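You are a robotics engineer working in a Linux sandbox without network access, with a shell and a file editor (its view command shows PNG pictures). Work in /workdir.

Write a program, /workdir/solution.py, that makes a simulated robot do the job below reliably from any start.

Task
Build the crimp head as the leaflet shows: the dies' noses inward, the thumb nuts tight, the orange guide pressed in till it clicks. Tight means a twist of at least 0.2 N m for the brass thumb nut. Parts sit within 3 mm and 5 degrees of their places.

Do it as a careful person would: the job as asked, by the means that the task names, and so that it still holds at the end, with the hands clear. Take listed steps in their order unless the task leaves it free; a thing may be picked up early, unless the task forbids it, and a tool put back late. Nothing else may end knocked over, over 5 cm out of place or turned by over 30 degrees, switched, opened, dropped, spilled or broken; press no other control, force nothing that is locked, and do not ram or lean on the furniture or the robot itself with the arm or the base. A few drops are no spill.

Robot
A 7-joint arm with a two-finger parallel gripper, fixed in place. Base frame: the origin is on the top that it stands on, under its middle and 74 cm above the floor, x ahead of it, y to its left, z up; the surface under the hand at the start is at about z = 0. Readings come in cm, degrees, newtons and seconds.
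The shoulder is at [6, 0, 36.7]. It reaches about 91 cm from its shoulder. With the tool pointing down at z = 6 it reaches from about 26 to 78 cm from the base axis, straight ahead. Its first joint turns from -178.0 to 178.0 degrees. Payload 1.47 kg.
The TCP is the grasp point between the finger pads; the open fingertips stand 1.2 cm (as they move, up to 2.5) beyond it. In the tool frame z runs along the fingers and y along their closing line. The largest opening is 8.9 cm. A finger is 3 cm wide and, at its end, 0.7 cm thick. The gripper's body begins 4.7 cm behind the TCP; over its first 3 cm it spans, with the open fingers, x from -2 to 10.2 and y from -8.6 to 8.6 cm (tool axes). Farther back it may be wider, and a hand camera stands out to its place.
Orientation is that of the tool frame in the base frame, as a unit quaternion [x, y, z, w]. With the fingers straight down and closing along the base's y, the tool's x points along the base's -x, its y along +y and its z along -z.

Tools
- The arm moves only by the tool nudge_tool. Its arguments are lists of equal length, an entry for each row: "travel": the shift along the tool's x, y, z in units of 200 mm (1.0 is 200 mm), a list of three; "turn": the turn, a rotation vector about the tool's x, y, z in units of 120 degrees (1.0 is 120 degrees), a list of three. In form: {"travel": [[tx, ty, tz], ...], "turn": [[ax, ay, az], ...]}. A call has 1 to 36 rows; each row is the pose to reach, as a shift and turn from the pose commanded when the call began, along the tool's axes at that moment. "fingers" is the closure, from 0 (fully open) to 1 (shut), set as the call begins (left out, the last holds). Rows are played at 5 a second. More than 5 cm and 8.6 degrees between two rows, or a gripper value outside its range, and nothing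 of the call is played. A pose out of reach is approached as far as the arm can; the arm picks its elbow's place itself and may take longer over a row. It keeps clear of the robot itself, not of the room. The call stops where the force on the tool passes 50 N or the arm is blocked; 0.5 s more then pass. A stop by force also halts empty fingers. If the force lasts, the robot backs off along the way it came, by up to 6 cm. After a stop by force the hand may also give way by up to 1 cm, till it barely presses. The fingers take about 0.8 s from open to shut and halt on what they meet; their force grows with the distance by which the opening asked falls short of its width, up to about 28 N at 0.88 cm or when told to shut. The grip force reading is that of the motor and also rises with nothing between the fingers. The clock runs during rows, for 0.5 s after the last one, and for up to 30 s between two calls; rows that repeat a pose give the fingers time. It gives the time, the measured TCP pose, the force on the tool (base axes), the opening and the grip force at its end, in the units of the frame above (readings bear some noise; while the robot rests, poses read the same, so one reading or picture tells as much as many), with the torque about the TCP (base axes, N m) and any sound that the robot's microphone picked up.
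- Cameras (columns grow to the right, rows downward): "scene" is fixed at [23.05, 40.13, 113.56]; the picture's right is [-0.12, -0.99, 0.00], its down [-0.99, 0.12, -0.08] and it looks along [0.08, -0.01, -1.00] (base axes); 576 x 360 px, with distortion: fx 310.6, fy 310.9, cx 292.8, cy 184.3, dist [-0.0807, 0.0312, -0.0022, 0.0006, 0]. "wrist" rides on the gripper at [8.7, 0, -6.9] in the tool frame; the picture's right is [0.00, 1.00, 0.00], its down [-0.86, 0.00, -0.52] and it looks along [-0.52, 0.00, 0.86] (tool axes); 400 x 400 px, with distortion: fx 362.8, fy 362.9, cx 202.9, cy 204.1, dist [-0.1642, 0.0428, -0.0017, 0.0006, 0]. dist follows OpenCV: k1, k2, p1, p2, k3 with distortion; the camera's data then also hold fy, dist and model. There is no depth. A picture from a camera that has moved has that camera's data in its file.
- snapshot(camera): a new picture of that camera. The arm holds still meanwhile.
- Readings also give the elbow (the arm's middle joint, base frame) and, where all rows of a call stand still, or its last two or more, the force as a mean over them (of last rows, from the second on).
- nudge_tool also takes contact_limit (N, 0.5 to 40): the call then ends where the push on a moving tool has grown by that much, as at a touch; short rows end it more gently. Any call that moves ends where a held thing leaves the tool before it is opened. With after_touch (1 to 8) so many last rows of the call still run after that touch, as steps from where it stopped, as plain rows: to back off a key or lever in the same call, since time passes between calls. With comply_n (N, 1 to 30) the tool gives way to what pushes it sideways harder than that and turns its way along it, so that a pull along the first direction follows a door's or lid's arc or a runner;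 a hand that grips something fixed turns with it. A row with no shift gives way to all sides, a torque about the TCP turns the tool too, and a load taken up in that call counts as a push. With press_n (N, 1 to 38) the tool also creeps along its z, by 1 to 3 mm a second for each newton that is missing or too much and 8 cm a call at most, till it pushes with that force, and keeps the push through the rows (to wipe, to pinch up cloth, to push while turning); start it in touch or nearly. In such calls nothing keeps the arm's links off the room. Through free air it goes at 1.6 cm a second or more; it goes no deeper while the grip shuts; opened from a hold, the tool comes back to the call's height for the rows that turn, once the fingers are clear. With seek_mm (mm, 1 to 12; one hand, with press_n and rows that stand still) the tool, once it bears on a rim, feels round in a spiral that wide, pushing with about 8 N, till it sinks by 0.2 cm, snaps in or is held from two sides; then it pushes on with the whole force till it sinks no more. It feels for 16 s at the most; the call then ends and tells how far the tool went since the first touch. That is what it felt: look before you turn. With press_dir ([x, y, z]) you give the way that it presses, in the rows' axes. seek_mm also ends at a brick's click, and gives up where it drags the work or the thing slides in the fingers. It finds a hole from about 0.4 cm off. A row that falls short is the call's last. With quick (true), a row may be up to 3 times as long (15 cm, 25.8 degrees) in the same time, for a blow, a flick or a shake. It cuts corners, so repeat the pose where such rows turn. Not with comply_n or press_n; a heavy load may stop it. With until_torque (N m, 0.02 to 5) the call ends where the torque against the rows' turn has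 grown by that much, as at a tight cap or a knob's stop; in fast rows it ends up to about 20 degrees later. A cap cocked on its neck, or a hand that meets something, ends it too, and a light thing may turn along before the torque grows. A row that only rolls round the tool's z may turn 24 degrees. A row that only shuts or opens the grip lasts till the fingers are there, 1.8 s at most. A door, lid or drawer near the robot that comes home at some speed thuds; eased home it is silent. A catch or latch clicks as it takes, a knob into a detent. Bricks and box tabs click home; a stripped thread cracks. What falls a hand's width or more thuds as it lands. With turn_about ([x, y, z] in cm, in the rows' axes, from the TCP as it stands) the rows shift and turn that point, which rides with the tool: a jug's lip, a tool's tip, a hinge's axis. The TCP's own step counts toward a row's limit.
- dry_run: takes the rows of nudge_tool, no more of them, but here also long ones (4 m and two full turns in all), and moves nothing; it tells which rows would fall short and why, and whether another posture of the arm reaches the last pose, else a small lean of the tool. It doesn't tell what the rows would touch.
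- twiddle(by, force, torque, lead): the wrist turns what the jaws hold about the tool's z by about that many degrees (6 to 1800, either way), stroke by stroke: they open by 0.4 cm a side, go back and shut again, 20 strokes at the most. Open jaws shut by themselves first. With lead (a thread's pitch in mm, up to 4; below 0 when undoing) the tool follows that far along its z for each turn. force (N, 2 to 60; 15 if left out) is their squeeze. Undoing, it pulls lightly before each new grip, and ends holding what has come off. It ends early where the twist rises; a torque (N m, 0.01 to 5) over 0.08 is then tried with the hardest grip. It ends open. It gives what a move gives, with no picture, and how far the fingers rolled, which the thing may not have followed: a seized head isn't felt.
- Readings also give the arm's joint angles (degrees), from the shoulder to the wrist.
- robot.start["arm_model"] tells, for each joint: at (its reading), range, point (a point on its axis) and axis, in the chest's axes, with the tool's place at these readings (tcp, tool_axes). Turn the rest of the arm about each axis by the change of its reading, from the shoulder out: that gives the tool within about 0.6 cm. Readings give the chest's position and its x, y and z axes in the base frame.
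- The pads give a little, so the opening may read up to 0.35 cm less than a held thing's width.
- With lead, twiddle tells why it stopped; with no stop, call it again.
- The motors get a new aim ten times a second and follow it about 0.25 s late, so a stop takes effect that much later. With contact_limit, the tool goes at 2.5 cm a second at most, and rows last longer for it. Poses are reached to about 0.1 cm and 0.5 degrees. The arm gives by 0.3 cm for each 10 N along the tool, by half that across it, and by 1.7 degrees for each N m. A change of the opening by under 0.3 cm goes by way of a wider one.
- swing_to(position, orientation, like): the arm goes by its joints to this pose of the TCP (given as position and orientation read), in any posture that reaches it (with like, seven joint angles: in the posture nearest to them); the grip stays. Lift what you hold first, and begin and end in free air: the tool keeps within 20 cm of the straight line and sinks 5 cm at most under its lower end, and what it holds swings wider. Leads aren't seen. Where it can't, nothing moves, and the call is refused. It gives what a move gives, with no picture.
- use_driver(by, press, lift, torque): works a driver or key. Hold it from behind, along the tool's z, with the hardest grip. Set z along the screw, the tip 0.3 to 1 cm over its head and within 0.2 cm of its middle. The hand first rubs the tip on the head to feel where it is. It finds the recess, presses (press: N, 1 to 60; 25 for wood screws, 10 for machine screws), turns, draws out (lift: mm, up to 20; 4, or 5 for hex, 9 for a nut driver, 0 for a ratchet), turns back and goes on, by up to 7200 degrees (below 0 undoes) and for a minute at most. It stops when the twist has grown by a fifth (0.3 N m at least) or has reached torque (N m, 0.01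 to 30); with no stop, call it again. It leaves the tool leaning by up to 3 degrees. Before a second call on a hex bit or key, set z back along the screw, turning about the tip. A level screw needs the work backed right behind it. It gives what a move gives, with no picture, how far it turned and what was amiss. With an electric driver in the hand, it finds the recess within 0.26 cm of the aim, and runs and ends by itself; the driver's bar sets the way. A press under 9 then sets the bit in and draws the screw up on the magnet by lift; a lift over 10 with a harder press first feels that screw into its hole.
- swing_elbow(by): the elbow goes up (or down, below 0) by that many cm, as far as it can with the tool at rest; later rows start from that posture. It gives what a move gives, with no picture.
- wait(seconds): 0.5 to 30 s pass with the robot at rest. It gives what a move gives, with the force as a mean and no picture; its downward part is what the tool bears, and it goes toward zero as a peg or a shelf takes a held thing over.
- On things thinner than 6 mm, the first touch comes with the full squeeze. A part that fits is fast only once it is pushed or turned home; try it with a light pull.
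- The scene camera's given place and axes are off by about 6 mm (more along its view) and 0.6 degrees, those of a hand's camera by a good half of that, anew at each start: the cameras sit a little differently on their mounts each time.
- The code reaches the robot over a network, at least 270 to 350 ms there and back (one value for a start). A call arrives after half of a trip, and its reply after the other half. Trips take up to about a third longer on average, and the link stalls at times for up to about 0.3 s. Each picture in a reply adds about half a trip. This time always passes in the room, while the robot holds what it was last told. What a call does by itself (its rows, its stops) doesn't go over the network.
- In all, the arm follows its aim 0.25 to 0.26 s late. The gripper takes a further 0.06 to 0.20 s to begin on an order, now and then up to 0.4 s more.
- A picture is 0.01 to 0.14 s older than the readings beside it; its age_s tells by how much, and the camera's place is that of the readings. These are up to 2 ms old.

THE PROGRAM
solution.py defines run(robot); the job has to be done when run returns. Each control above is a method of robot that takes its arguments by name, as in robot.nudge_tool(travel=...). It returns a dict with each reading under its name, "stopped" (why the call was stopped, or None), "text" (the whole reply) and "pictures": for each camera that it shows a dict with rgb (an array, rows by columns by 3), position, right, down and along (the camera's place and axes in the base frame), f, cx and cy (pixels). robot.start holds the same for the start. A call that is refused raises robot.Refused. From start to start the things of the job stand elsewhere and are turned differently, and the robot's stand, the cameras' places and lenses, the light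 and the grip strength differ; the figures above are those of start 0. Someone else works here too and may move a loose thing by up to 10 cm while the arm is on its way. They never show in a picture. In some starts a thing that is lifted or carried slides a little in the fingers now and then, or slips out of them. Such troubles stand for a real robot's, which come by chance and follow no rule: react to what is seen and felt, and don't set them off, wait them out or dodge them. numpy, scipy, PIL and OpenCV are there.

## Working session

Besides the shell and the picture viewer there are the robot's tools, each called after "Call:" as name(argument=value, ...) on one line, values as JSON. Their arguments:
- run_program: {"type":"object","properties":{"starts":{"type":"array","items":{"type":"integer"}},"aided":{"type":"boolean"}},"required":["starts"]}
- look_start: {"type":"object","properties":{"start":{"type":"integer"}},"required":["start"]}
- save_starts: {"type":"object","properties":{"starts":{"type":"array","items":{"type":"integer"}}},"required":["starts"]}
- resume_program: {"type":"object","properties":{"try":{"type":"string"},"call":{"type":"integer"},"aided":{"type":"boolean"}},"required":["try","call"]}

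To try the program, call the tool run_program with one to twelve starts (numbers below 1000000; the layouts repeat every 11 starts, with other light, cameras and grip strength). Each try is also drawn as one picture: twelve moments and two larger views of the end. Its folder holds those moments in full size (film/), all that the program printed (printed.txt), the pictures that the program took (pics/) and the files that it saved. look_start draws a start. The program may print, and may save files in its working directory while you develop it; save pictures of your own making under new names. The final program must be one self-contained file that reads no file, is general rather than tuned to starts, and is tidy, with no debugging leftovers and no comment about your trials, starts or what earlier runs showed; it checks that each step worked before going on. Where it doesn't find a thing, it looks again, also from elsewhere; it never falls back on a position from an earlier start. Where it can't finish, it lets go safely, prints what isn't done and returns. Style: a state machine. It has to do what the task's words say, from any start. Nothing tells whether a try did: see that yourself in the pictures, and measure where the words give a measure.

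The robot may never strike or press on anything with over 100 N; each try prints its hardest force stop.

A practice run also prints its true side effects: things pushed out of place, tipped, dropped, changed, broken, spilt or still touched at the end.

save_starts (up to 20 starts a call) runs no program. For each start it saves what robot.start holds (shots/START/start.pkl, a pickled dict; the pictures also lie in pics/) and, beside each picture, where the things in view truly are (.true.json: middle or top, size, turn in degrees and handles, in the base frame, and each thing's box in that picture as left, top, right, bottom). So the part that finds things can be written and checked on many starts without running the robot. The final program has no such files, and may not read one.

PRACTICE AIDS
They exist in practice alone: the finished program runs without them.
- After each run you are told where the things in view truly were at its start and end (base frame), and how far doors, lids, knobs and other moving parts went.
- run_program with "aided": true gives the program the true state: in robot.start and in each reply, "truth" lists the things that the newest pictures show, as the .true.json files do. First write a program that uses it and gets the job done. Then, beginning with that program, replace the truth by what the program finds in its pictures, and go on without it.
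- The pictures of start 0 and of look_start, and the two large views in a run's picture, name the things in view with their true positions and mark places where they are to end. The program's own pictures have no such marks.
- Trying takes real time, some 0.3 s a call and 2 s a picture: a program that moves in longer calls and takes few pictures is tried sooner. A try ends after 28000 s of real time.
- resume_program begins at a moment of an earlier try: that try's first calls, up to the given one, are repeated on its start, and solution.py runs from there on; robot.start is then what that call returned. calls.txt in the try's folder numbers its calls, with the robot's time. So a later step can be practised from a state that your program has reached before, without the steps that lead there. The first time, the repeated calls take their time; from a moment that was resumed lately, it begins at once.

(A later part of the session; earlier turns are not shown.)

Call:
run_program(starts=[11,12,13,47,15,16,17,18,41,20,21], aided=true)

```text
start 11: the program ran to its end; ended at 32 s after 23 calls; force stops 0; side effects: none; picture: runs/007_start11/film.png
truly, at the start (base frame, cm): brass nest bush middle [9.2, 46.9, 1.2], turned -53.0 degrees; crimp die middle [59.1, 43.0, 1.7], turned -167.0 degrees; crimp die middle [31.7, 42.3, 1.7], turned 179.0 degrees; crimp die middle [66.9, 39.5, 1.7], turned -27.0 degrees; crimp die middle [44.0, 41.6, 1.7], turned 104.0 degrees; crimp die middle [37.4, 39.6, 1.7], turned -161.0 degrees; crimp die middle [23.4, 16.9, 1.7], turned 21.0 degrees; blue head cover middle [10.1, 30.3, 1.1], turned 174.0 degrees; brass thumb nut middle [63.6, 19.7, 0.8], turned -109.0 degrees; brass thumb nut middle [22.1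, 22.6, 0.8], turned -112.0 degrees; brass thumb nut middle [19.5, 42.7, 0.8], turned 86.0 degrees; orange sleeve guide middle [20.7, 34.2, 1.2], turned -44.0 degrees
truly, at the end (base frame, cm): brass nest bush middle [9.2, 46.9, 1.2], turned -53.0 degrees; crimp die middle [59.1, 43.0, 1.7], turned -167.0 degrees; crimp die middle [31.7, 42.3, 1.7], turned 179.0 degrees; crimp die middle [66.9, 39.5, 1.7], turned -27.0 degrees; crimp die middle [44.0, 41.6, 1.7], turned 104.0 degrees; crimp die middle [37.4, 39.6, 1.7], turned -161.0 degrees; crimp die middle [23.4, 16.9, 1.7], turned 21.0 degrees; blue head cover middle [10.1, 30.3, 1.1], turned 174.0 degrees; brass thumb nut middle [63.6, 19.7, 0.8], turned -109.0 degrees; brass thumb nut middle [22.1, 22.6, 0.8], turned -112.0 degrees; brass thumb nut middle [19.5, 42.7, 0.8], turned 86.0 degrees; orange sleeve guide middle [20.7, 34.2, 1.2], turned -44.0 degrees
0.8561495 [34.3 23.4  0. ] True [38.9, -15.7, 0.7, 133.3, 0.1, 49.4, -0.1]
0.83896875 [34.7 24.4  0. ]
True [38.0, -1.3, 3.1, 171.5, 1.5, -14.4, -0.7] 7.7
[0.03 0.04 0.05] [-0.13  0.05  0.14]
True [44.8, 6.9, -5.9, 148.2, 1.3, 25.1, 87.4] 10.8
[0.09 0.01 0.07] [ 0.    0.01 -0.08]
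True [47.6, 4.5, 2.4, 148.6, -23.5, 28.7, -69.6] 15.3
[0.07 0.04 0.01] [-0.   -0.08  0.04]
True [42.4, -5.6, 0.0, 142.8, 5.1, 36.6, -31.9] 17.5
[-0.01  0.01  0.  ] [-0.16 -0.07  0.19]
CAL [34.95 24.99  0.06] -0.0904026740215329 [-0.2  -0.18 -0.18] [ 0.31 -0.13 -0.07] 0.946875
True [16.3, -26.5, -0.1, 138.7, 0.2, 61.8, -0.2] 19.9
True [17.3, -20.4, 1.1, 143.7, 0.6, 30.8, -0.7] 21.9
True [25.7, 14.2, 0.8, 110.3, -0.5, 24.3, 0.5] 24.0
True [52.5, 14.3, 1.8, 110.0, -1.0, 24.8, 0.7] 26.7
True [60.3, -20.4, 1.9, 143.8, 1.5, 30.7, -1.1] 29.6
True [65.8, -26.6, -1.2, 138.9, -0.7, 61.5, 0.6] 31.6

start 12: the program ran to its end; ended at 34 s after 23 calls; force stops 0; side effects: none; picture: runs/007_start12/film.png
truly, at the start (base frame, cm): brass nest bush middle [24.3, 14.9, 1.2], turned 161.0 degrees; crimp die middle [54.4, 19.6, 1.7], turned 115.0 degrees; crimp die middle [54.4, 11.1, 1.7], turned -175.0 degrees; crimp die middle [73.6, -14.5, 1.7], turned -143.0 degrees; crimp die middle [61.8, -14.8, 1.7], turned 60.0 degrees; crimp die middle [73.7, 10.3, 1.7], turned -63.0 degrees; crimp die middle [48.9, 18.4, 1.7], turned -11.0 degrees; blue head cover middle [24.3, -0.4, 1.1], turned 166.0 degrees; brass thumb nut middle [55.2, -6.6, 0.8], turned 125.0 degrees; brass thumb nut middle [51.7, -1.4, 0.8], turned -38.0 degrees; brass thumb nut middle [41.7, 15.1, 0.8], turned 97.0 degrees; orange sleeve guide middle [46.7, 10.6, 1.2], turned 37.0 degrees
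truly, at the end (base frame, cm): brass nest bush middle [24.3, 14.9, 1.2], turned 161.0 degrees; crimp die middle [54.4, 19.6, 1.7], turned 115.0 degrees; crimp die middle [54.4, 11.1, 1.7], turned -175.0 degrees; crimp die middle [73.6, -14.5, 1.7], turned -143.0 degrees; crimp die middle [61.8, -14.8, 1.7], turned 60.0 degrees; crimp die middle [73.7, 10.3, 1.7], turned -63.0 degrees; crimp die middle [48.9, 18.4, 1.7], turned -11.0 degrees; blue head cover middle [24.3, -0.4, 1.1], turned 166.0 degrees; brass thumb nut middle [55.2, -6.6, 0.8], turned 125.0 degrees; brass thumb nut middle [51.7, -1.4, 0.8], turned -38.0 degrees; brass thumb nut middle [41.7, 15.1, 0.8], turned 97.0 degrees; orange sleeve guide middle [46.7, 10.6, 1.2], turned 37.0 degrees
0.8318719 [41.2 -1.5  0. ] True [-1.2, -18.5, -1.2, 135.7, -0.6, 49.9, 0.5]
0.8510483 [40.2 -0.1  0. ]
True [-1.5, -6.4, 0.7, 178.0, -1.5, -15.8, 0.8] 7.8
[-0.03 -0.08  0.  ] [-0.16 -0.12  0.03]
True [-10.1, 1.7, 7.9, 155.2, -1.0, 23.2, 88.8] 11.0
[-0.06 -0.1   0.01] [-0.07 -0.01 -0.07]
True [-3.3, -0.8, 13.7, 155.2, -23.6, 27.8, -68.3] 15.6
[-0.03 -0.05  0.01] [ 0.04 -0.03  0.06]
True [1.8, -12.2, 0.1, 149.5, 5.6, 36.4, -31.9] 17.9
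[-0.05 -0.07  0.  ] [ 0.04 -0.04 -0.15]
CAL [40.04  0.07  0.04] -0.3832634085682116 [-0.02  0.35 -0.22] [ 0.2  -0.1  -0.19] 0.9708333333333333
True [-24.6, -26.6, 0.2, 138.9, 0.4, 61.6, -0.3] 20.4
True [-23.1, -20.5, 0.8, 143.8, 0.8, 30.7, -0.7] 22.7
True [-14.1, 14.0, -0.1, 110.5, -0.3, 24.4, 0.2] 25.6
True [13.1, 14.2, 0.6, 110.2, 0.1, 24.5, -0.3] 28.5
True [21.4, -20.5, 0.4, 144.0, 0.3, 30.3, -0.3] 31.4
True [22.3, -26.7, 1.4, 139.0, 0.7, 61.1, -0.7] 33.6

start 13: the program ran to its end; ended at 33 s after 23 calls; force stops 0; side effects: none; picture: runs/007_start13/film.png
truly, at the start (base frame, cm): brass nest bush middle [54.5, -4.4, 1.2], turned 55.0 degrees; crimp die middle [51.1, 17.5, 1.7], turned -94.0 degrees; crimp die middle [78.2, 13.5, 1.7], turned -114.0 degrees; crimp die middle [44.8, 17.0, 1.7], turned 4.0 degrees; crimp die middle [74.1, 19.4, 1.7], turned 57.0 degrees; crimp die middle [36.5, 17.4, 1.7], turned -129.0 degrees; crimp die middle [49.6, -5.7, 1.7], turned 6.0 degrees; blue head cover middle [20.2, 5.3, 1.1], turned -157.0 degrees; brass thumb nut middle [78.7, 24.6, 0.8], turned 89.0 degrees; brass thumb nut middle [43.8, -6.9, 0.8], turned 81.0 degrees; brass thumb nut middle [33.0, 25.0, 0.8], turned -135.0 degrees; orange sleeve guide middle [35.5, 0.7, 1.2], turned 161.0 degrees
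truly, at the end (base frame, cm): brass nest bush middle [54.5, -4.4, 1.2], turned 55.0 degrees; crimp die middle [51.1, 17.5, 1.7], turned -94.0 degrees; crimp die middle [78.2, 13.5, 1.7], turned -114.0 degrees; crimp die middle [44.8, 17.0, 1.7], turned 4.0 degrees; crimp die middle [74.1, 19.4, 1.7], turned 57.0 degrees; crimp die middle [36.5, 17.4, 1.7], turned -129.0 degrees; crimp die middle [49.6, -5.7, 1.7], turned 6.0 degrees; blue head cover middle [20.2, 5.3, 1.1], turned -157.0 degrees; brass thumb nut middle [78.7, 24.6, 0.8], turned 89.0 degrees; brass thumb nut middle [43.8, -6.9, 0.8], turned 81.0 degrees; brass thumb nut middle [33.0, 25.0, 0.8], turned -135.0 degrees; orange sleeve guide middle [35.5, 0.7, 1.2], turned 161.0 degrees
0.55793273 [43.39  6.8   0.  ] True [12.6, -13.2, -2.2, 131.0, -0.8, 49.2, 0.6]
0.91099787 [44.59  5.    0.  ]
True [11.1, 0.4, -3.7, 168.9, 0.0, -13.2, 0.1] 8.8
[-0.03 -0.12  0.01] [ 0.1  -0.12  0.03]
True [11.0, 8.7, -5.0, 145.9, 1.2, 25.3, 87.6] 12.1
[-0.07 -0.07  0.01] [-0.06 -0.18  0.05]
True [10.8, 6.5, 5.8, 145.9, -23.9, 29.7, -69.7] 16.7
[-0.06 -0.12  0.06] [0.12 0.03 0.03]
True [6.8, -3.1, 2.4, 140.2, 5.7, 37.0, -32.5] 19.1
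[-0.03 -0.18  0.02] [ 0.03 -0.05  0.13]
CAL [44.9   5.12 -0.03] 0.27168692387760984 [ 0.16 -0.17  0.66] [ 0.27 -0.36 -0.1 ] 0.9677083333333333
True [-16.2, -26.9, -0.6, 139.2, 0.0, 61.3, 0.2] 21.5
True [-14.7, -20.3, 0.1, 143.6, 0.2, 31.1, -0.4] 23.6
True [-6.5, 14.5, -0.1, 109.9, -0.2, 24.8, 0.1] 25.9
True [21.1, 14.2, 0.4, 110.3, -1.1, 24.4, 1.0] 27.9
True [28.1, -20.6, 1.3, 144.1, 0.9, 30.3, -0.5] 30.4
True [31.1, -26.9, 0.2, 139.2, 0.2, 61.2, -0.3] 32.5

start 47: the program ran to its end; ended at 33 s after 23 calls; force stops 0; side effects: none; picture: runs/007_start47/film.png
truly, at the start (base frame, cm): brass nest bush middle [32.5, 49.1, 1.2], turned -79.0 degrees; crimp die middle [45.0, 59.1, 1.7], turned -13.0 degrees; crimp die middle [22.8, 41.3, 1.7], turned 2.0 degrees; crimp die middle [52.8, 57.9, 1.7], turned -121.0 degrees; crimp die middle [37.4, 39.2, 1.7], turned 69.0 degrees; crimp die middle [46.9, 64.1, 1.7], turned 65.0 degrees; crimp die middle [59.8, 34.1, 1.7], turned 94.0 degrees; blue head cover middle [23.4, 5.3, 1.1], turned -82.0 degrees; brass thumb nut middle [27.1, 44.3, 0.8], turned -21.0 degrees; brass thumb nut middle [52.3, 35.2, 0.8], turned -61.0 degrees; brass thumb nut middle [37.8, 51.2, 0.8], turned -3.0 degrees; orange sleeve guide middle [21.4, 22.0, 1.2], turned -29.0 degrees
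truly, at the end (base frame, cm): brass nest bush middle [32.5, 49.1, 1.2], turned -79.0 degrees; crimp die middle [45.0, 59.1, 1.7], turned -13.0 degrees; crimp die middle [22.8, 41.3, 1.7], turned 2.0 degrees; crimp die middle [52.8, 57.9, 1.7], turned -121.0 degrees; crimp die middle [37.4, 39.2, 1.7], turned 69.0 degrees; crimp die middle [46.9, 64.1, 1.7], turned 65.0 degrees; crimp die middle [59.8, 34.1, 1.7], turned 94.0 degrees; blue head cover middle [23.4, 5.3, 1.1], turned -82.0 degrees; brass thumb nut middle [27.1, 44.3, 0.8], turned -21.0 degrees; brass thumb nut middle [52.3, 35.2, 0.8], turned -61.0 degrees; brass thumb nut middle [37.8, 51.2, 0.8], turned -3.0 degrees; orange sleeve guide middle [21.4, 22.0, 1.2], turned -29.0 degrees
   [1] nudge_tool t=1.8 p=[24.0, 34.66, 36.35] w=8.91 F=[-0.1, 1.0, 0.3]: mean force: [-0.01, -0.14, 0.09]
0.5802598 [27.68 31.21  0.  ] True [52.9, -13.1, 2.1, 130.9, 0.9, 49.2, -0.8]
0.8571918 [35.28 28.21  0.  ]
True [42.7, 2.9, 0.0, 165.6, -3.5, -12.6, 2.2] 7.9
[-0.1  -0.05  0.05] [ 0.02 -0.04  0.01]
True [42.3, 10.9, 0.1, 142.4, -0.6, 26.6, 89.3] 11.1
[-0.08 -0.04  0.02] [ 0.06  0.02 -0.19]
True [53.1, 9.0, 0.0, 142.5, -21.9, 30.2, -71.6] 15.8
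[-0.08 -0.04  0.03] [ 0.   -0.12  0.02]
True [47.9, -0.1, -2.3, 136.6, 5.7, 37.5, -32.3] 18.0
[-0.1  -0.05  0.01] [ 0.03 -0.01 -0.28]
CAL [35.35 28.24  0.07] 45.016908412657955 [-0.06 -0.11 -0.53] [-0.17 -0.    0.13] 0.9625
True [19.3, -26.5, 0.4, 138.8, 0.5, 61.8, -0.7] 20.6
True [20.2, -20.3, 1.7, 143.6, 1.2, 30.9, -0.7] 22.7
True [29.6, 14.4, 0.4, 110.0, -0.9, 24.8, 0.9] 24.8
True [58.7, 14.4, -0.9, 110.1, 0.4, 24.7, -0.1] 27.6
True [64.4, -20.4, 1.5, 143.7, 0.8, 30.6, -0.5] 30.4
True [66.7, -26.8, 1.1, 139.1, 0.4, 61.2, -0.5] 32.5

start 15: the program ran to its end; ended at 33 s after 23 calls; force stops 0; side effects: none; picture: runs/007_start15/film.png
truly, at the start (base frame, cm): brass nest bush middle [32.4, 3.5, 1.2], turned -92.0 degrees; crimp die middle [59.6, 28.7, 1.7], turned 108.0 degrees; crimp die middle [77.0, 30.3, 1.7], turned 10.0 degrees; crimp die middle [42.5, -3.1, 1.7], turned 134.0 degrees; crimp die middle [78.0, 11.9, 1.7], turned -149.0 degrees; crimp die middle [71.1, 1.1, 1.7], turned -5.0 degrees; crimp die middle [64.6, -4.9, 1.7], turned 108.0 degrees; blue head cover middle [20.9, 12.1, 1.1], turned 175.0 degrees; brass thumb nut middle [61.0, 5.4, 0.8], turned -103.0 degrees; brass thumb nut middle [71.8, 26.5, 0.8], turned 64.0 degrees; brass thumb nut middle [50.5, 25.1, 0.8], turned 122.0 degrees; orange sleeve guide middle [32.1, 18.3, 1.2], turned -175.0 degrees; leaflet middle [32.6, -19.8, 13.3], turned -172.0 degrees
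truly, at the end (base frame, cm): brass nest bush middle [32.4, 3.5, 1.2], turned -92.0 degrees; crimp die middle [59.6, 28.7, 1.7], turned 108.0 degrees; crimp die middle [77.0, 30.3, 1.7], turned 10.0 degrees; crimp die middle [42.5, -3.1, 1.7], turned 134.0 degrees; crimp die middle [78.0, 11.9, 1.7], turned -149.0 degrees; crimp die middle [71.1, 1.1, 1.7], turned -5.0 degrees; crimp die middle [64.6, -4.9, 1.7], turned 108.0 degrees; blue head cover middle [20.9, 12.1, 1.1], turned 175.0 degrees; brass thumb nut middle [61.0, 5.4, 0.8], turned -103.0 degrees; brass thumb nut middle [71.8, 26.5, 0.8], turned 64.0 degrees; brass thumb nut middle [50.5, 25.1, 0.8], turned 122.0 degrees; orange sleeve guide middle [32.1, 18.3, 1.2], turned -175.0 degrees
0.8706993 [45.1 10.8  0. ] True [16.6, -8.3, -1.1, 126.0, -0.3, 49.2, 0.2]
0.8467984 [44.3  9.8  0. ]
True [15.8, 1.2, -1.1, 167.8, 1.0, -13.0, -0.9] 8.2
[-0.03 -0.07  0.02] [-0.05 -0.19 -0.1 ]
True [16.4, 9.5, -3.5, 144.7, 0.9, 25.6, 87.8] 11.5
[-0.02 -0.06  0.03] [-0.04 -0.08 -0.16]
True [20.1, 7.1, 3.5, 145.0, -23.7, 29.7, -70.0] 16.2
[-0.03 -0.09  0.05] [ 0.06 -0.05  0.07]
True [15.7, -2.2, 0.5, 139.1, 5.5, 36.9, -32.0] 18.5
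[-0.05 -0.11 -0.03] [-0.08 -0.05 -0.28]
CAL [44.32  9.77  0.75] -1.6878093938082088 [ 0.92  0.38 -0.68] [-0.07 -2.22  1.64] 0.546875
True [-9.1, -26.6, -0.6, 138.9, -0.1, 61.6, 0.2] 21.1
True [-7.8, -20.4, 0.2, 143.8, 0.1, 30.7, 0.0] 23.2
True [0.2, 14.4, 0.2, 109.9, 0.0, 25.0, 0.1] 25.5
True [28.2, 14.2, 0.2, 110.2, -0.5, 24.7, 0.5] 27.8
True [35.2, -20.7, 1.2, 144.1, 0.5, 30.4, -0.2] 30.2
True [36.1, -26.9, 2.1, 139.1, 0.9, 61.3, -0.9] 32.3

start 16: the program ran to its end; ended at 34 s after 23 calls; force stops 0; side effects: none; picture: runs/007_start16/film.png
truly, at the start (base frame, cm): brass nest bush middle [48.9, 31.4, 1.2], turned 144.0 degrees; crimp die middle [54.7, 12.0, 1.7], turned 78.0 degrees; crimp die middle [43.8, 33.5, 1.7], turned 15.0 degrees; crimp die middle [26.9, 24.5, 1.7], turned 144.0 degrees; crimp die middle [41.9, 38.5, 1.7], turned -3.0 degrees; crimp die middle [56.8, 35.1, 1.7], turned 64.0 degrees; crimp die middle [30.0, 9.9, 1.7], turned 169.0 degrees; blue head cover middle [19.0, 9.7, 1.1], turned -179.0 degrees; brass thumb nut middle [33.1, 40.0, 0.8], turned 164.0 degrees; brass thumb nut middle [71.1, 39.3, 0.8], turned -61.0 degrees; brass thumb nut middle [73.5, 33.0, 0.8], turned -60.0 degrees; orange sleeve guide middle [30.2, 33.8, 1.2], turned -136.0 degrees; leaflet middle [49.7, -4.5, 13.3], turned -175.0 degrees
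truly, at the end (base frame, cm): brass nest bush middle [48.9, 31.4, 1.2], turned 144.0 degrees; crimp die middle [54.7, 12.0, 1.7], turned 78.0 degrees; crimp die middle [43.8, 33.5, 1.7], turned 15.0 degrees; crimp die middle [26.9, 24.5, 1.7], turned 144.0 degrees; crimp die middle [41.9, 38.5, 1.7], turned -3.0 degrees; crimp die middle [56.8, 35.1, 1.7], turned 64.0 degrees; crimp die middle [30.0, 9.9, 1.7], turned 169.0 degrees; blue head cover middle [19.0, 9.7, 1.1], turned -179.0 degrees; brass thumb nut middle [33.1, 40.0, 0.8], turned 164.0 degrees; brass thumb nut middle [71.1, 39.3, 0.8], turned -61.0 degrees; brass thumb nut middle [73.5, 33.0, 0.8], turned -60.0 degrees; orange sleeve guide middle [30.2, 33.8, 1.2], turned -136.0 degrees
0.8714026 [39.4 19.8  0. ] True [31.1, -11.6, -0.4, 129.5, 0.1, 49.0, 0.0]
0.8775671 [40.  19.8  0. ]
True [29.2, 0.8, 0.7, 168.3, -0.8, -13.1, 0.5] 7.9
[ 0.08 -0.11  0.  ] [ 0.05 -0.06 -0.04]
True [32.8, 9.3, -4.0, 144.8, 1.1, 26.1, 87.6] 11.4
[ 0.09 -0.09  0.01] [ 0.07 -0.12 -0.16]
True [35.2, 6.8, 4.1, 145.4, -23.5, 29.5, -70.2] 16.3
[ 0.12 -0.08  0.01] [0.   0.04 0.1 ]
True [30.6, -2.6, 1.4, 139.6, 5.6, 36.7, -32.2] 18.8
[ 0.08 -0.11  0.05] [-0.03  0.04 -0.15]
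CAL [39.91 20.09 -0.02] 0.03781305126847201 [-0.08 -0.32 -0.01] [-0.43 -0.19 -0.14] 0.959375
True [6.3, -26.6, -0.3, 138.8, 0.2, 61.7, -0.3] 21.4
True [7.4, -20.4, 0.8, 143.7, 0.6, 31.0, -0.2] 23.9
True [16.3, 14.5, -0.1, 109.7, 0.4, 25.0, -0.3] 26.5
True [43.0, 14.2, 1.4, 110.4, -0.8, 24.3, 0.8] 28.8
True [51.3, -20.6, 0.8, 144.0, 1.0, 30.3, -0.8] 31.2
True [51.9, -26.8, 2.1, 139.1, 1.1, 61.4, -0.9] 33.6

start 17: the program ran to its end; ended at 33 s after 23 calls; force stops 0; side effects: none; picture: runs/007_start17/film.png
truly, at the start (base frame, cm): brass nest bush middle [33.7, 30.8, 1.2], turned -87.0 degrees; crimp die middle [60.3, 27.7, 1.7], turned 61.0 degrees; crimp die middle [65.9, 26.2, 1.7], turned -179.0 degrees; crimp die middle [52.3, 23.7, 1.7], turned 76.0 degrees; crimp die middle [36.3, -6.3, 1.7], turned 65.0 degrees; crimp die middle [39.6, 21.8, 1.7], turned 35.0 degrees; crimp die middle [32.8, 20.1, 1.7], turned 173.0 degrees; blue head cover middle [21.5, 8.4, 1.1], turned -167.0 degrees; brass thumb nut middle [42.7, -7.2, 0.8], turned 102.0 degrees; brass thumb nut middle [21.3, 29.0, 0.8], turned -133.0 degrees; brass thumb nut middle [61.3, -2.3, 0.8], turned 91.0 degrees; orange sleeve guide middle [45.2, 22.7, 1.2], turned -83.0 degrees
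truly, at the end (base frame, cm): brass nest bush middle [33.7, 30.8, 1.2], turned -87.0 degrees; crimp die middle [60.3, 27.7, 1.7], turned 61.0 degrees; crimp die middle [65.9, 26.2, 1.7], turned -179.0 degrees; crimp die middle [52.3, 23.7, 1.7], turned 76.0 degrees; crimp die middle [36.3, -6.3, 1.7], turned 65.0 degrees; crimp die middle [39.6, 21.8, 1.7], turned 35.0 degrees; crimp die middle [32.8, 20.1, 1.7], turned 173.0 degrees; blue head cover middle [21.5, 8.4, 1.1], turned -167.0 degrees; brass thumb nut middle [42.7, -7.2, 0.8], turned 102.0 degrees; brass thumb nut middle [21.3, 29.0, 0.8], turned -133.0 degrees; brass thumb nut middle [61.3, -2.3, 0.8], turned 91.0 degrees; orange sleeve guide middle [45.2, 22.7, 1.2], turned -83.0 degrees
0.85612535 [41.5 11.1  0. ] True [19.2, -14.7, -1.7, 132.3, -0.7, 49.5, 0.5]
0.85261166 [40.3  9.7  0. ]
True [15.1, -4.2, 0.1, 175.2, -1.4, -15.1, 1.1] 7.6
[-0.01  0.07  0.01] [-0.04 -0.1   0.1 ]
True [14.5, 3.8, -0.5, 152.5, 0.5, 23.8, 87.8] 11.1
[0.01 0.09 0.02] [ 0.01 -0.02  0.05]
True [15.2, 1.5, 10.6, 152.5, -24.5, 28.1, -68.1] 15.7
[0.08 0.1  0.03] [ 0.09 -0.08  0.22]
True [17.2, -9.2, 0.5, 146.5, 6.1, 36.8, -32.6] 18.1
[0.05 0.08 0.03] [-0.   -0.06 -0.12]
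CAL [39.98  9.91  0.07] -0.165977486068698 [-0.37  0.18 -0.14] [-0.1   0.18 -0.05] 0.9614583333333333
True [-7.9, -26.8, -0.3, 139.1, -0.1, 61.5, 0.2] 20.8
True [-6.7, -20.4, 0.5, 143.8, 0.1, 30.7, -0.2] 22.9
True [1.8, 14.4, 0.1, 110.0, -0.1, 24.6, 0.2] 25.3
True [28.8, 14.2, 1.1, 110.4, -0.6, 24.4, 0.4] 27.7
True [36.8, -20.7, 1.0, 144.3, 0.8, 30.0, -0.7] 30.0
True [37.4, -26.8, 2.0, 139.2, 1.1, 61.3, -0.8] 32.3

start 18: the program ran to its end; ended at 35 s after 23 calls; force stops 0; side effects: none; picture: runs/007_start18/film.png
truly, at the start (base frame, cm): brass nest bush middle [37.0, 31.8, 1.2], turned 148.0 degrees; crimp die middle [45.4, 40.1, 1.7], turned -169.0 degrees; crimp die middle [25.5, 30.6, 1.7], turned -79.0 degrees; crimp die middle [62.3, 33.5, 1.7], turned -107.0 degrees; crimp die middle [44.3, 5.1, 1.7], turned 81.0 degrees; crimp die middle [63.4, 41.6, 1.7], turned 43.0 degrees; crimp die middle [60.5, 6.3, 1.7], turned 140.0 degrees; blue head cover middle [10.3, 28.8, 1.1], turned -144.0 degrees; brass thumb nut middle [56.6, 35.7, 0.8], turned 98.0 degrees; brass thumb nut middle [53.3, 41.7, 0.8], turned -28.0 degrees; brass thumb nut middle [69.2, 37.4, 0.8], turned -100.0 degrees; orange sleeve guide middle [47.3, 17.9, 1.2], turned -131.0 degrees; leaflet middle [40.5, -9.4, 13.3], turned 176.0 degrees; motor oil bottle middle [89.0, -10.0, 33.2], turned -170.0 degrees
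truly, at the end (base frame, cm): brass nest bush middle [37.0, 31.8, 1.2], turned 148.0 degrees; crimp die middle [45.4, 40.1, 1.7], turned -169.0 degrees; crimp die middle [25.5, 30.6, 1.7], turned -79.0 degrees; crimp die middle [62.3, 33.5, 1.7], turned -107.0 degrees; crimp die middle [44.3, 5.1, 1.7], turned 81.0 degrees; crimp die middle [63.4, 41.6, 1.7], turned 43.0 degrees; crimp die middle [60.5, 6.3, 1.7], turned 140.0 degrees; blue head cover middle [10.3, 28.8, 1.1], turned -144.0 degrees; brass thumb nut middle [56.6, 35.7, 0.8], turned 98.0 degrees; brass thumb nut middle [53.3, 41.7, 0.8], turned -28.0 degrees; brass thumb nut middle [69.2, 37.4, 0.8], turned -100.0 degrees; orange sleeve guide middle [47.3, 17.9, 1.2], turned -131.0 degrees
   [1] nudge_tool t=1.1 p=[45.76, -7.08, 36.36] w=8.89 F=[0.3, -0.3, -0.2]: mean force: [-0.3, -0.1, -0.14]
0.8204482 [35.2 20.1  0. ] True [35.5, -18.3, -0.8, 135.6, -0.4, 49.6, 0.2]
0.85948026 [35.  20.3  0. ]
True [35.5, -4.6, -0.6, 175.8, -0.2, -15.3, 0.1] 7.7
[-0.01 -0.11  0.02] [-0.08 -0.04 -0.06]
True [30.0, 3.6, 3.0, 152.9, -1.1, 23.7, 89.1] 11.1
[ 0.01 -0.11  0.  ] [-0.02 -0.06 -0.17]
True [30.3, 1.1, 14.7, 152.8, -23.8, 28.4, -68.8] 15.8
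[-0.04 -0.1   0.06] [ 0.02 -0.02  0.07]
True [36.5, -9.7, 0.5, 147.1, 5.9, 36.5, -32.4] 18.1
[-0.01 -0.15  0.05] [-0.04 -0.08 -0.16]
CAL [35.   20.1   0.06] 0.07074008174572555 [-0.11  0.16  0.33] [-0.03  0.32 -0.22] 0.959375
True [11.0, -26.7, 0.0, 138.9, -0.1, 61.6, 0.1] 20.6
True [12.0, -20.5, 1.0, 143.7, 0.5, 30.8, -0.4] 22.8
True [20.1, 14.0, 0.9, 110.5, -0.2, 24.3, 0.3] 25.9
True [49.7, 14.2, -0.8, 110.3, 0.5, 24.3, -0.2] 28.7
True [55.3, -20.5, 1.6, 144.0, 0.8, 30.3, -0.6] 31.8
True [56.1, -26.8, 2.4, 139.1, 1.6, 61.2, -1.4] 34.0

start 41: the program ran to its end; ended at 35 s after 23 calls; force stops 0; side effects: none; picture: runs/007_start41/film.png
truly, at the start (base frame, cm): brass nest bush middle [33.0, 34.5, 1.2], turned 119.0 degrees; crimp die middle [57.2, 42.1, 1.7], turned -9.0 degrees; crimp die middle [32.6, 42.0, 1.7], turned 150.0 degrees; crimp die middle [24.7, 30.9, 1.7], turned 75.0 degrees; crimp die middle [47.3, 22.9, 1.7], turned -8.0 degrees; crimp die middle [54.0, 32.7, 1.7], turned -50.0 degrees; crimp die middle [53.9, 21.4, 1.7], turned 177.0 degrees; blue head cover middle [26.8, 2.6, 1.1], turned 42.0 degrees; brass thumb nut middle [52.9, 52.8, 0.8], turned -44.0 degrees; brass thumb nut middle [27.7, 37.2, 0.8], turned -55.0 degrees; brass thumb nut middle [16.3, 19.6, 0.8], turned -116.0 degrees; orange sleeve guide middle [18.2, 11.7, 1.2], turned -46.0 degrees
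truly, at the end (base frame, cm): brass nest bush middle [33.0, 34.5, 1.2], turned 119.0 degrees; crimp die middle [57.2, 42.1, 1.7], turned -9.0 degrees; crimp die middle [32.6, 42.0, 1.7], turned 150.0 degrees; crimp die middle [24.7, 30.9, 1.7], turned 75.0 degrees; crimp die middle [47.3, 22.9, 1.7], turned -8.0 degrees; crimp die middle [54.0, 32.7, 1.7], turned -50.0 degrees; crimp die middle [53.9, 21.4, 1.7], turned 177.0 degrees; blue head cover middle [26.8, 2.6, 1.1], turned 42.0 degrees; brass thumb nut middle [52.9, 52.8, 0.8], turned -44.0 degrees; brass thumb nut middle [27.7, 37.2, 0.8], turned -55.0 degrees; brass thumb nut middle [16.3, 19.6, 0.8], turned -116.0 degrees; orange sleeve guide middle [18.2, 11.7, 1.2], turned -46.0 degrees
0.53070205 [37.88 20.68  0.  ] True [31.9, -13.0, 0.9, 130.7, 0.6, 49.5, -0.4]
0.85838646 [34.68 21.48  0.  ]
True [37.6, -4.1, 0.4, 175.0, 3.0, -15.1, -1.8] 8.0
[ 0.09 -0.04  0.03] [ 0.05 -0.08 -0.13]
True [34.9, 4.1, 0.1, 152.1, -0.4, 23.7, 88.8] 11.4
[0.12 0.   0.02] [ 0.03 -0.1  -0.18]
True [33.6, 1.9, 13.2, 152.0, -24.4, 28.4, -68.5] 16.1
[ 0.04 -0.01  0.02] [-0.12 -0.03 -0.05]
True [38.3, -9.0, 0.6, 146.4, 5.6, 36.4, -32.1] 18.5
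[ 0.06 -0.03 -0.03] [-0.01  0.04 -0.31]
CAL [35.27 21.27  0.05] 45.38446979445541 [ 0.34 -0.21 -0.11] [-0.    0.3  -0.11] 0.9
True [12.8, -26.5, -0.1, 138.7, 0.2, 61.8, -0.2] 21.2
True [13.9, -20.5, 0.9, 143.7, 0.9, 30.9, -0.7] 23.4
True [22.2, 14.3, 0.7, 110.0, -0.3, 24.9, 0.5] 25.8
True [49.4, 14.2, 1.4, 110.3, -1.0, 24.4, 0.7] 28.8
True [57.0, -20.6, 1.8, 143.9, 1.1, 30.5, -0.8] 31.9
True [57.7, -26.6, 2.9, 139.0, 1.4, 61.4, -1.3] 34.1

start 20: the program ran to its end; ended at 36 s after 23 calls; force stops 0; side effects: none; picture: runs/007_start20/film.png
truly, at the start (base frame, cm): brass nest bush middle [47.5, 14.3, 1.2], turned 13.0 degrees; crimp die middle [73.4, 34.7, 1.7], turned -169.0 degrees; crimp die middle [40.4, 14.9, 1.7], turned 118.0 degrees; crimp die middle [46.4, 34.6, 1.7], turned -102.0 degrees; crimp die middle [46.8, 44.5, 1.7], turned 60.0 degrees; crimp die middle [67.9, 39.0, 1.7], turned -123.0 degrees; crimp die middle [28.8, 15.9, 1.7], turned -161.0 degrees; blue head cover middle [15.3, 30.6, 1.1], turned -153.0 degrees; brass thumb nut middle [51.8, 14.5, 0.8], turned 84.0 degrees; brass thumb nut middle [70.1, 44.7, 0.8], turned 48.0 degrees; brass thumb nut middle [38.1, 42.5, 0.8], turned -137.0 degrees; orange sleeve guide middle [2.8, 28.9, 1.2], turned -98.0 degrees; leaflet middle [44.1, -0.6, 13.3], turned 174.0 degrees
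truly, at the end (base frame, cm): brass nest bush middle [47.5, 14.3, 1.2], turned 13.0 degrees; crimp die middle [73.4, 34.7, 1.7], turned -169.0 degrees; crimp die middle [40.4, 14.9, 1.7], turned 118.0 degrees; crimp die middle [46.4, 34.6, 1.7], turned -102.0 degrees; crimp die middle [46.8, 44.5, 1.7], turned 60.0 degrees; crimp die middle [67.9, 39.0, 1.7], turned -123.0 degrees; crimp die middle [28.8, 15.9, 1.7], turned -161.0 degrees; blue head cover middle [15.3, 30.6, 1.1], turned -153.0 degrees; brass thumb nut middle [51.8, 14.5, 0.8], turned 84.0 degrees; brass thumb nut middle [70.1, 44.7, 0.8], turned 48.0 degrees; brass thumb nut middle [38.1, 42.5, 0.8], turned -137.0 degrees; orange sleeve guide middle [2.8, 28.9, 1.2], turned -98.0 degrees
   [1] nudge_tool t=1.1 p=[45.67, -7.73, 37.32] w=8.87 F=[0.5, -0.1, 0.5]: mean force: [0.04, 0.05, -0.03]
0.82116425 [39.7 24.6  0. ] True [34.6, -5.9, 1.5, 123.6, 0.2, 49.4, -0.4]
0.8459267 [40.1 25.2  0. ]
True [35.5, 4.9, 0.4, 162.3, -1.8, -11.3, 1.1] 7.7
[ 0.14 -0.02  0.08] [ 0.06 -0.11  0.02]
True [35.5, 13.4, -0.5, 138.7, 0.1, 27.8, 88.7] 11.0
[ 0.03 -0.09  0.03] [ 0.09 -0.12 -0.09]
True [40.7, 11.4, 4.5, 139.0, -22.9, 31.5, -71.5] 15.8
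[ 0.06 -0.09  0.  ] [-0.08  0.02  0.08]
True [36.1, 2.9, 2.1, 132.9, 5.3, 38.2, -32.3] 18.2
[ 0.05 -0.05  0.02] [0.09 0.   0.06]
CAL [39.95 25.08 -0.06] -0.10725535967515043 [-0.35  0.1  -0.06] [-0.2   0.31  0.05] 0.9552083333333333
True [12.4, -26.3, 0.3, 138.5, -0.1, 61.8, 0.3] 21.4
True [13.5, -20.4, 0.9, 143.7, 0.9, 30.7, -0.7] 24.3
True [21.7, 14.2, 0.7, 110.2, -0.2, 24.7, 0.1] 27.3
True [49.1, 14.3, 1.3, 110.2, -0.7, 24.3, 0.2] 30.1
True [56.8, -20.5, 1.5, 143.9, 1.2, 30.5, -1.2] 33.2
True [57.3, -26.6, 2.8, 138.8, 1.4, 61.4, -1.1] 35.4

start 21: the program ran to its end; ended at 33 s after 23 calls; force stops 0; side effects: none; picture: runs/007_start21/film.png
truly, at the start (base frame, cm): brass nest bush middle [52.5, 9.6, 1.2], turned -99.0 degrees; crimp die middle [37.7, 37.2, 1.7], turned 106.0 degrees; crimp die middle [72.5, 7.4, 1.7], turned 28.0 degrees; crimp die middle [24.2, 23.6, 1.7], turned -139.0 degrees; crimp die middle [46.2, 39.6, 1.7], turned 1.0 degrees; crimp die middle [39.9, 4.9, 1.7], turned 6.0 degrees; crimp die middle [48.7, 6.2, 1.7], turned 4.0 degrees; blue head cover middle [19.1, 12.2, 1.1], turned -165.0 degrees; brass thumb nut middle [47.2, 33.6, 0.8], turned -39.0 degrees; brass thumb nut middle [32.5, 11.0, 0.8], turned 75.0 degrees; brass thumb nut middle [28.4, 36.1, 0.8], turned -59.0 degrees; orange sleeve guide middle [38.8, 29.3, 1.2], turned 73.0 degrees; leaflet middle [46.1, -10.7, 13.3], turned -179.0 degrees
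truly, at the end (base frame, cm): brass nest bush middle [52.5, 9.6, 1.2], turned -99.0 degrees; crimp die middle [37.7, 37.2, 1.7], turned 106.0 degrees; crimp die middle [72.5, 7.4, 1.7], turned 28.0 degrees; crimp die middle [24.2, 23.6, 1.7], turned -139.0 degrees; crimp die middle [46.2, 39.6, 1.7], turned 1.0 degrees; crimp die middle [39.9, 4.9, 1.7], turned 6.0 degrees; crimp die middle [48.7, 6.2, 1.7], turned 4.0 degrees; blue head cover middle [19.1, 12.2, 1.1], turned -165.0 degrees; brass thumb nut middle [47.2, 33.6, 0.8], turned -39.0 degrees; brass thumb nut middle [32.5, 11.0, 0.8], turned 75.0 degrees; brass thumb nut middle [28.4, 36.1, 0.8], turned -59.0 degrees; orange sleeve guide middle [38.8, 29.3, 1.2], turned 73.0 degrees
0.8422477 [40.6 20.4  0. ] True [29.6, -8.8, 0.9, 126.6, 0.3, 49.4, -0.3]
0.8202865 [39.8 20.   0. ]
True [28.8, 0.7, 1.7, 168.3, -0.2, -13.0, 0.0] 7.5
[-0.05 -0.04  0.04] [ 0.03 -0.19 -0.02]
True [28.9, 8.9, 0.1, 145.3, -0.2, 25.6, 88.6] 10.7
[-0.07 -0.03 -0.01] [ 0.05 -0.04 -0.04]
True [36.3, 6.7, 3.6, 145.4, -22.8, 29.7, -70.9] 15.3
[-0.1  -0.01  0.03] [-0.    0.06  0.04]
True [31.6, -2.6, 0.8, 139.5, 5.6, 36.8, -32.1] 17.6
[-0.08 -0.04  0.04] [-0.1  -0.06 -0.21]
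CAL [40.07 20.01 -0.02] -0.04397579249098271 [-0.11 -0.21 -0.35] [-0.02  0.16 -0.32] 0.9635416666666666
True [6.7, -26.7, -0.2, 139.0, 0.0, 61.5, -0.2] 20.1
True [7.9, -20.3, 0.6, 143.7, 0.9, 30.7, -0.7] 22.2
True [16.7, 14.2, 0.0, 110.2, 0.0, 24.5, 0.0] 24.4
True [42.9, 14.3, 1.6, 110.3, -0.5, 24.2, 0.2] 27.2
True [50.6, -20.7, 1.8, 144.2, 1.3, 30.2, -1.3] 29.4
True [53.2, -26.6, 1.2, 138.8, 0.7, 61.7, -0.9] 32.3
```

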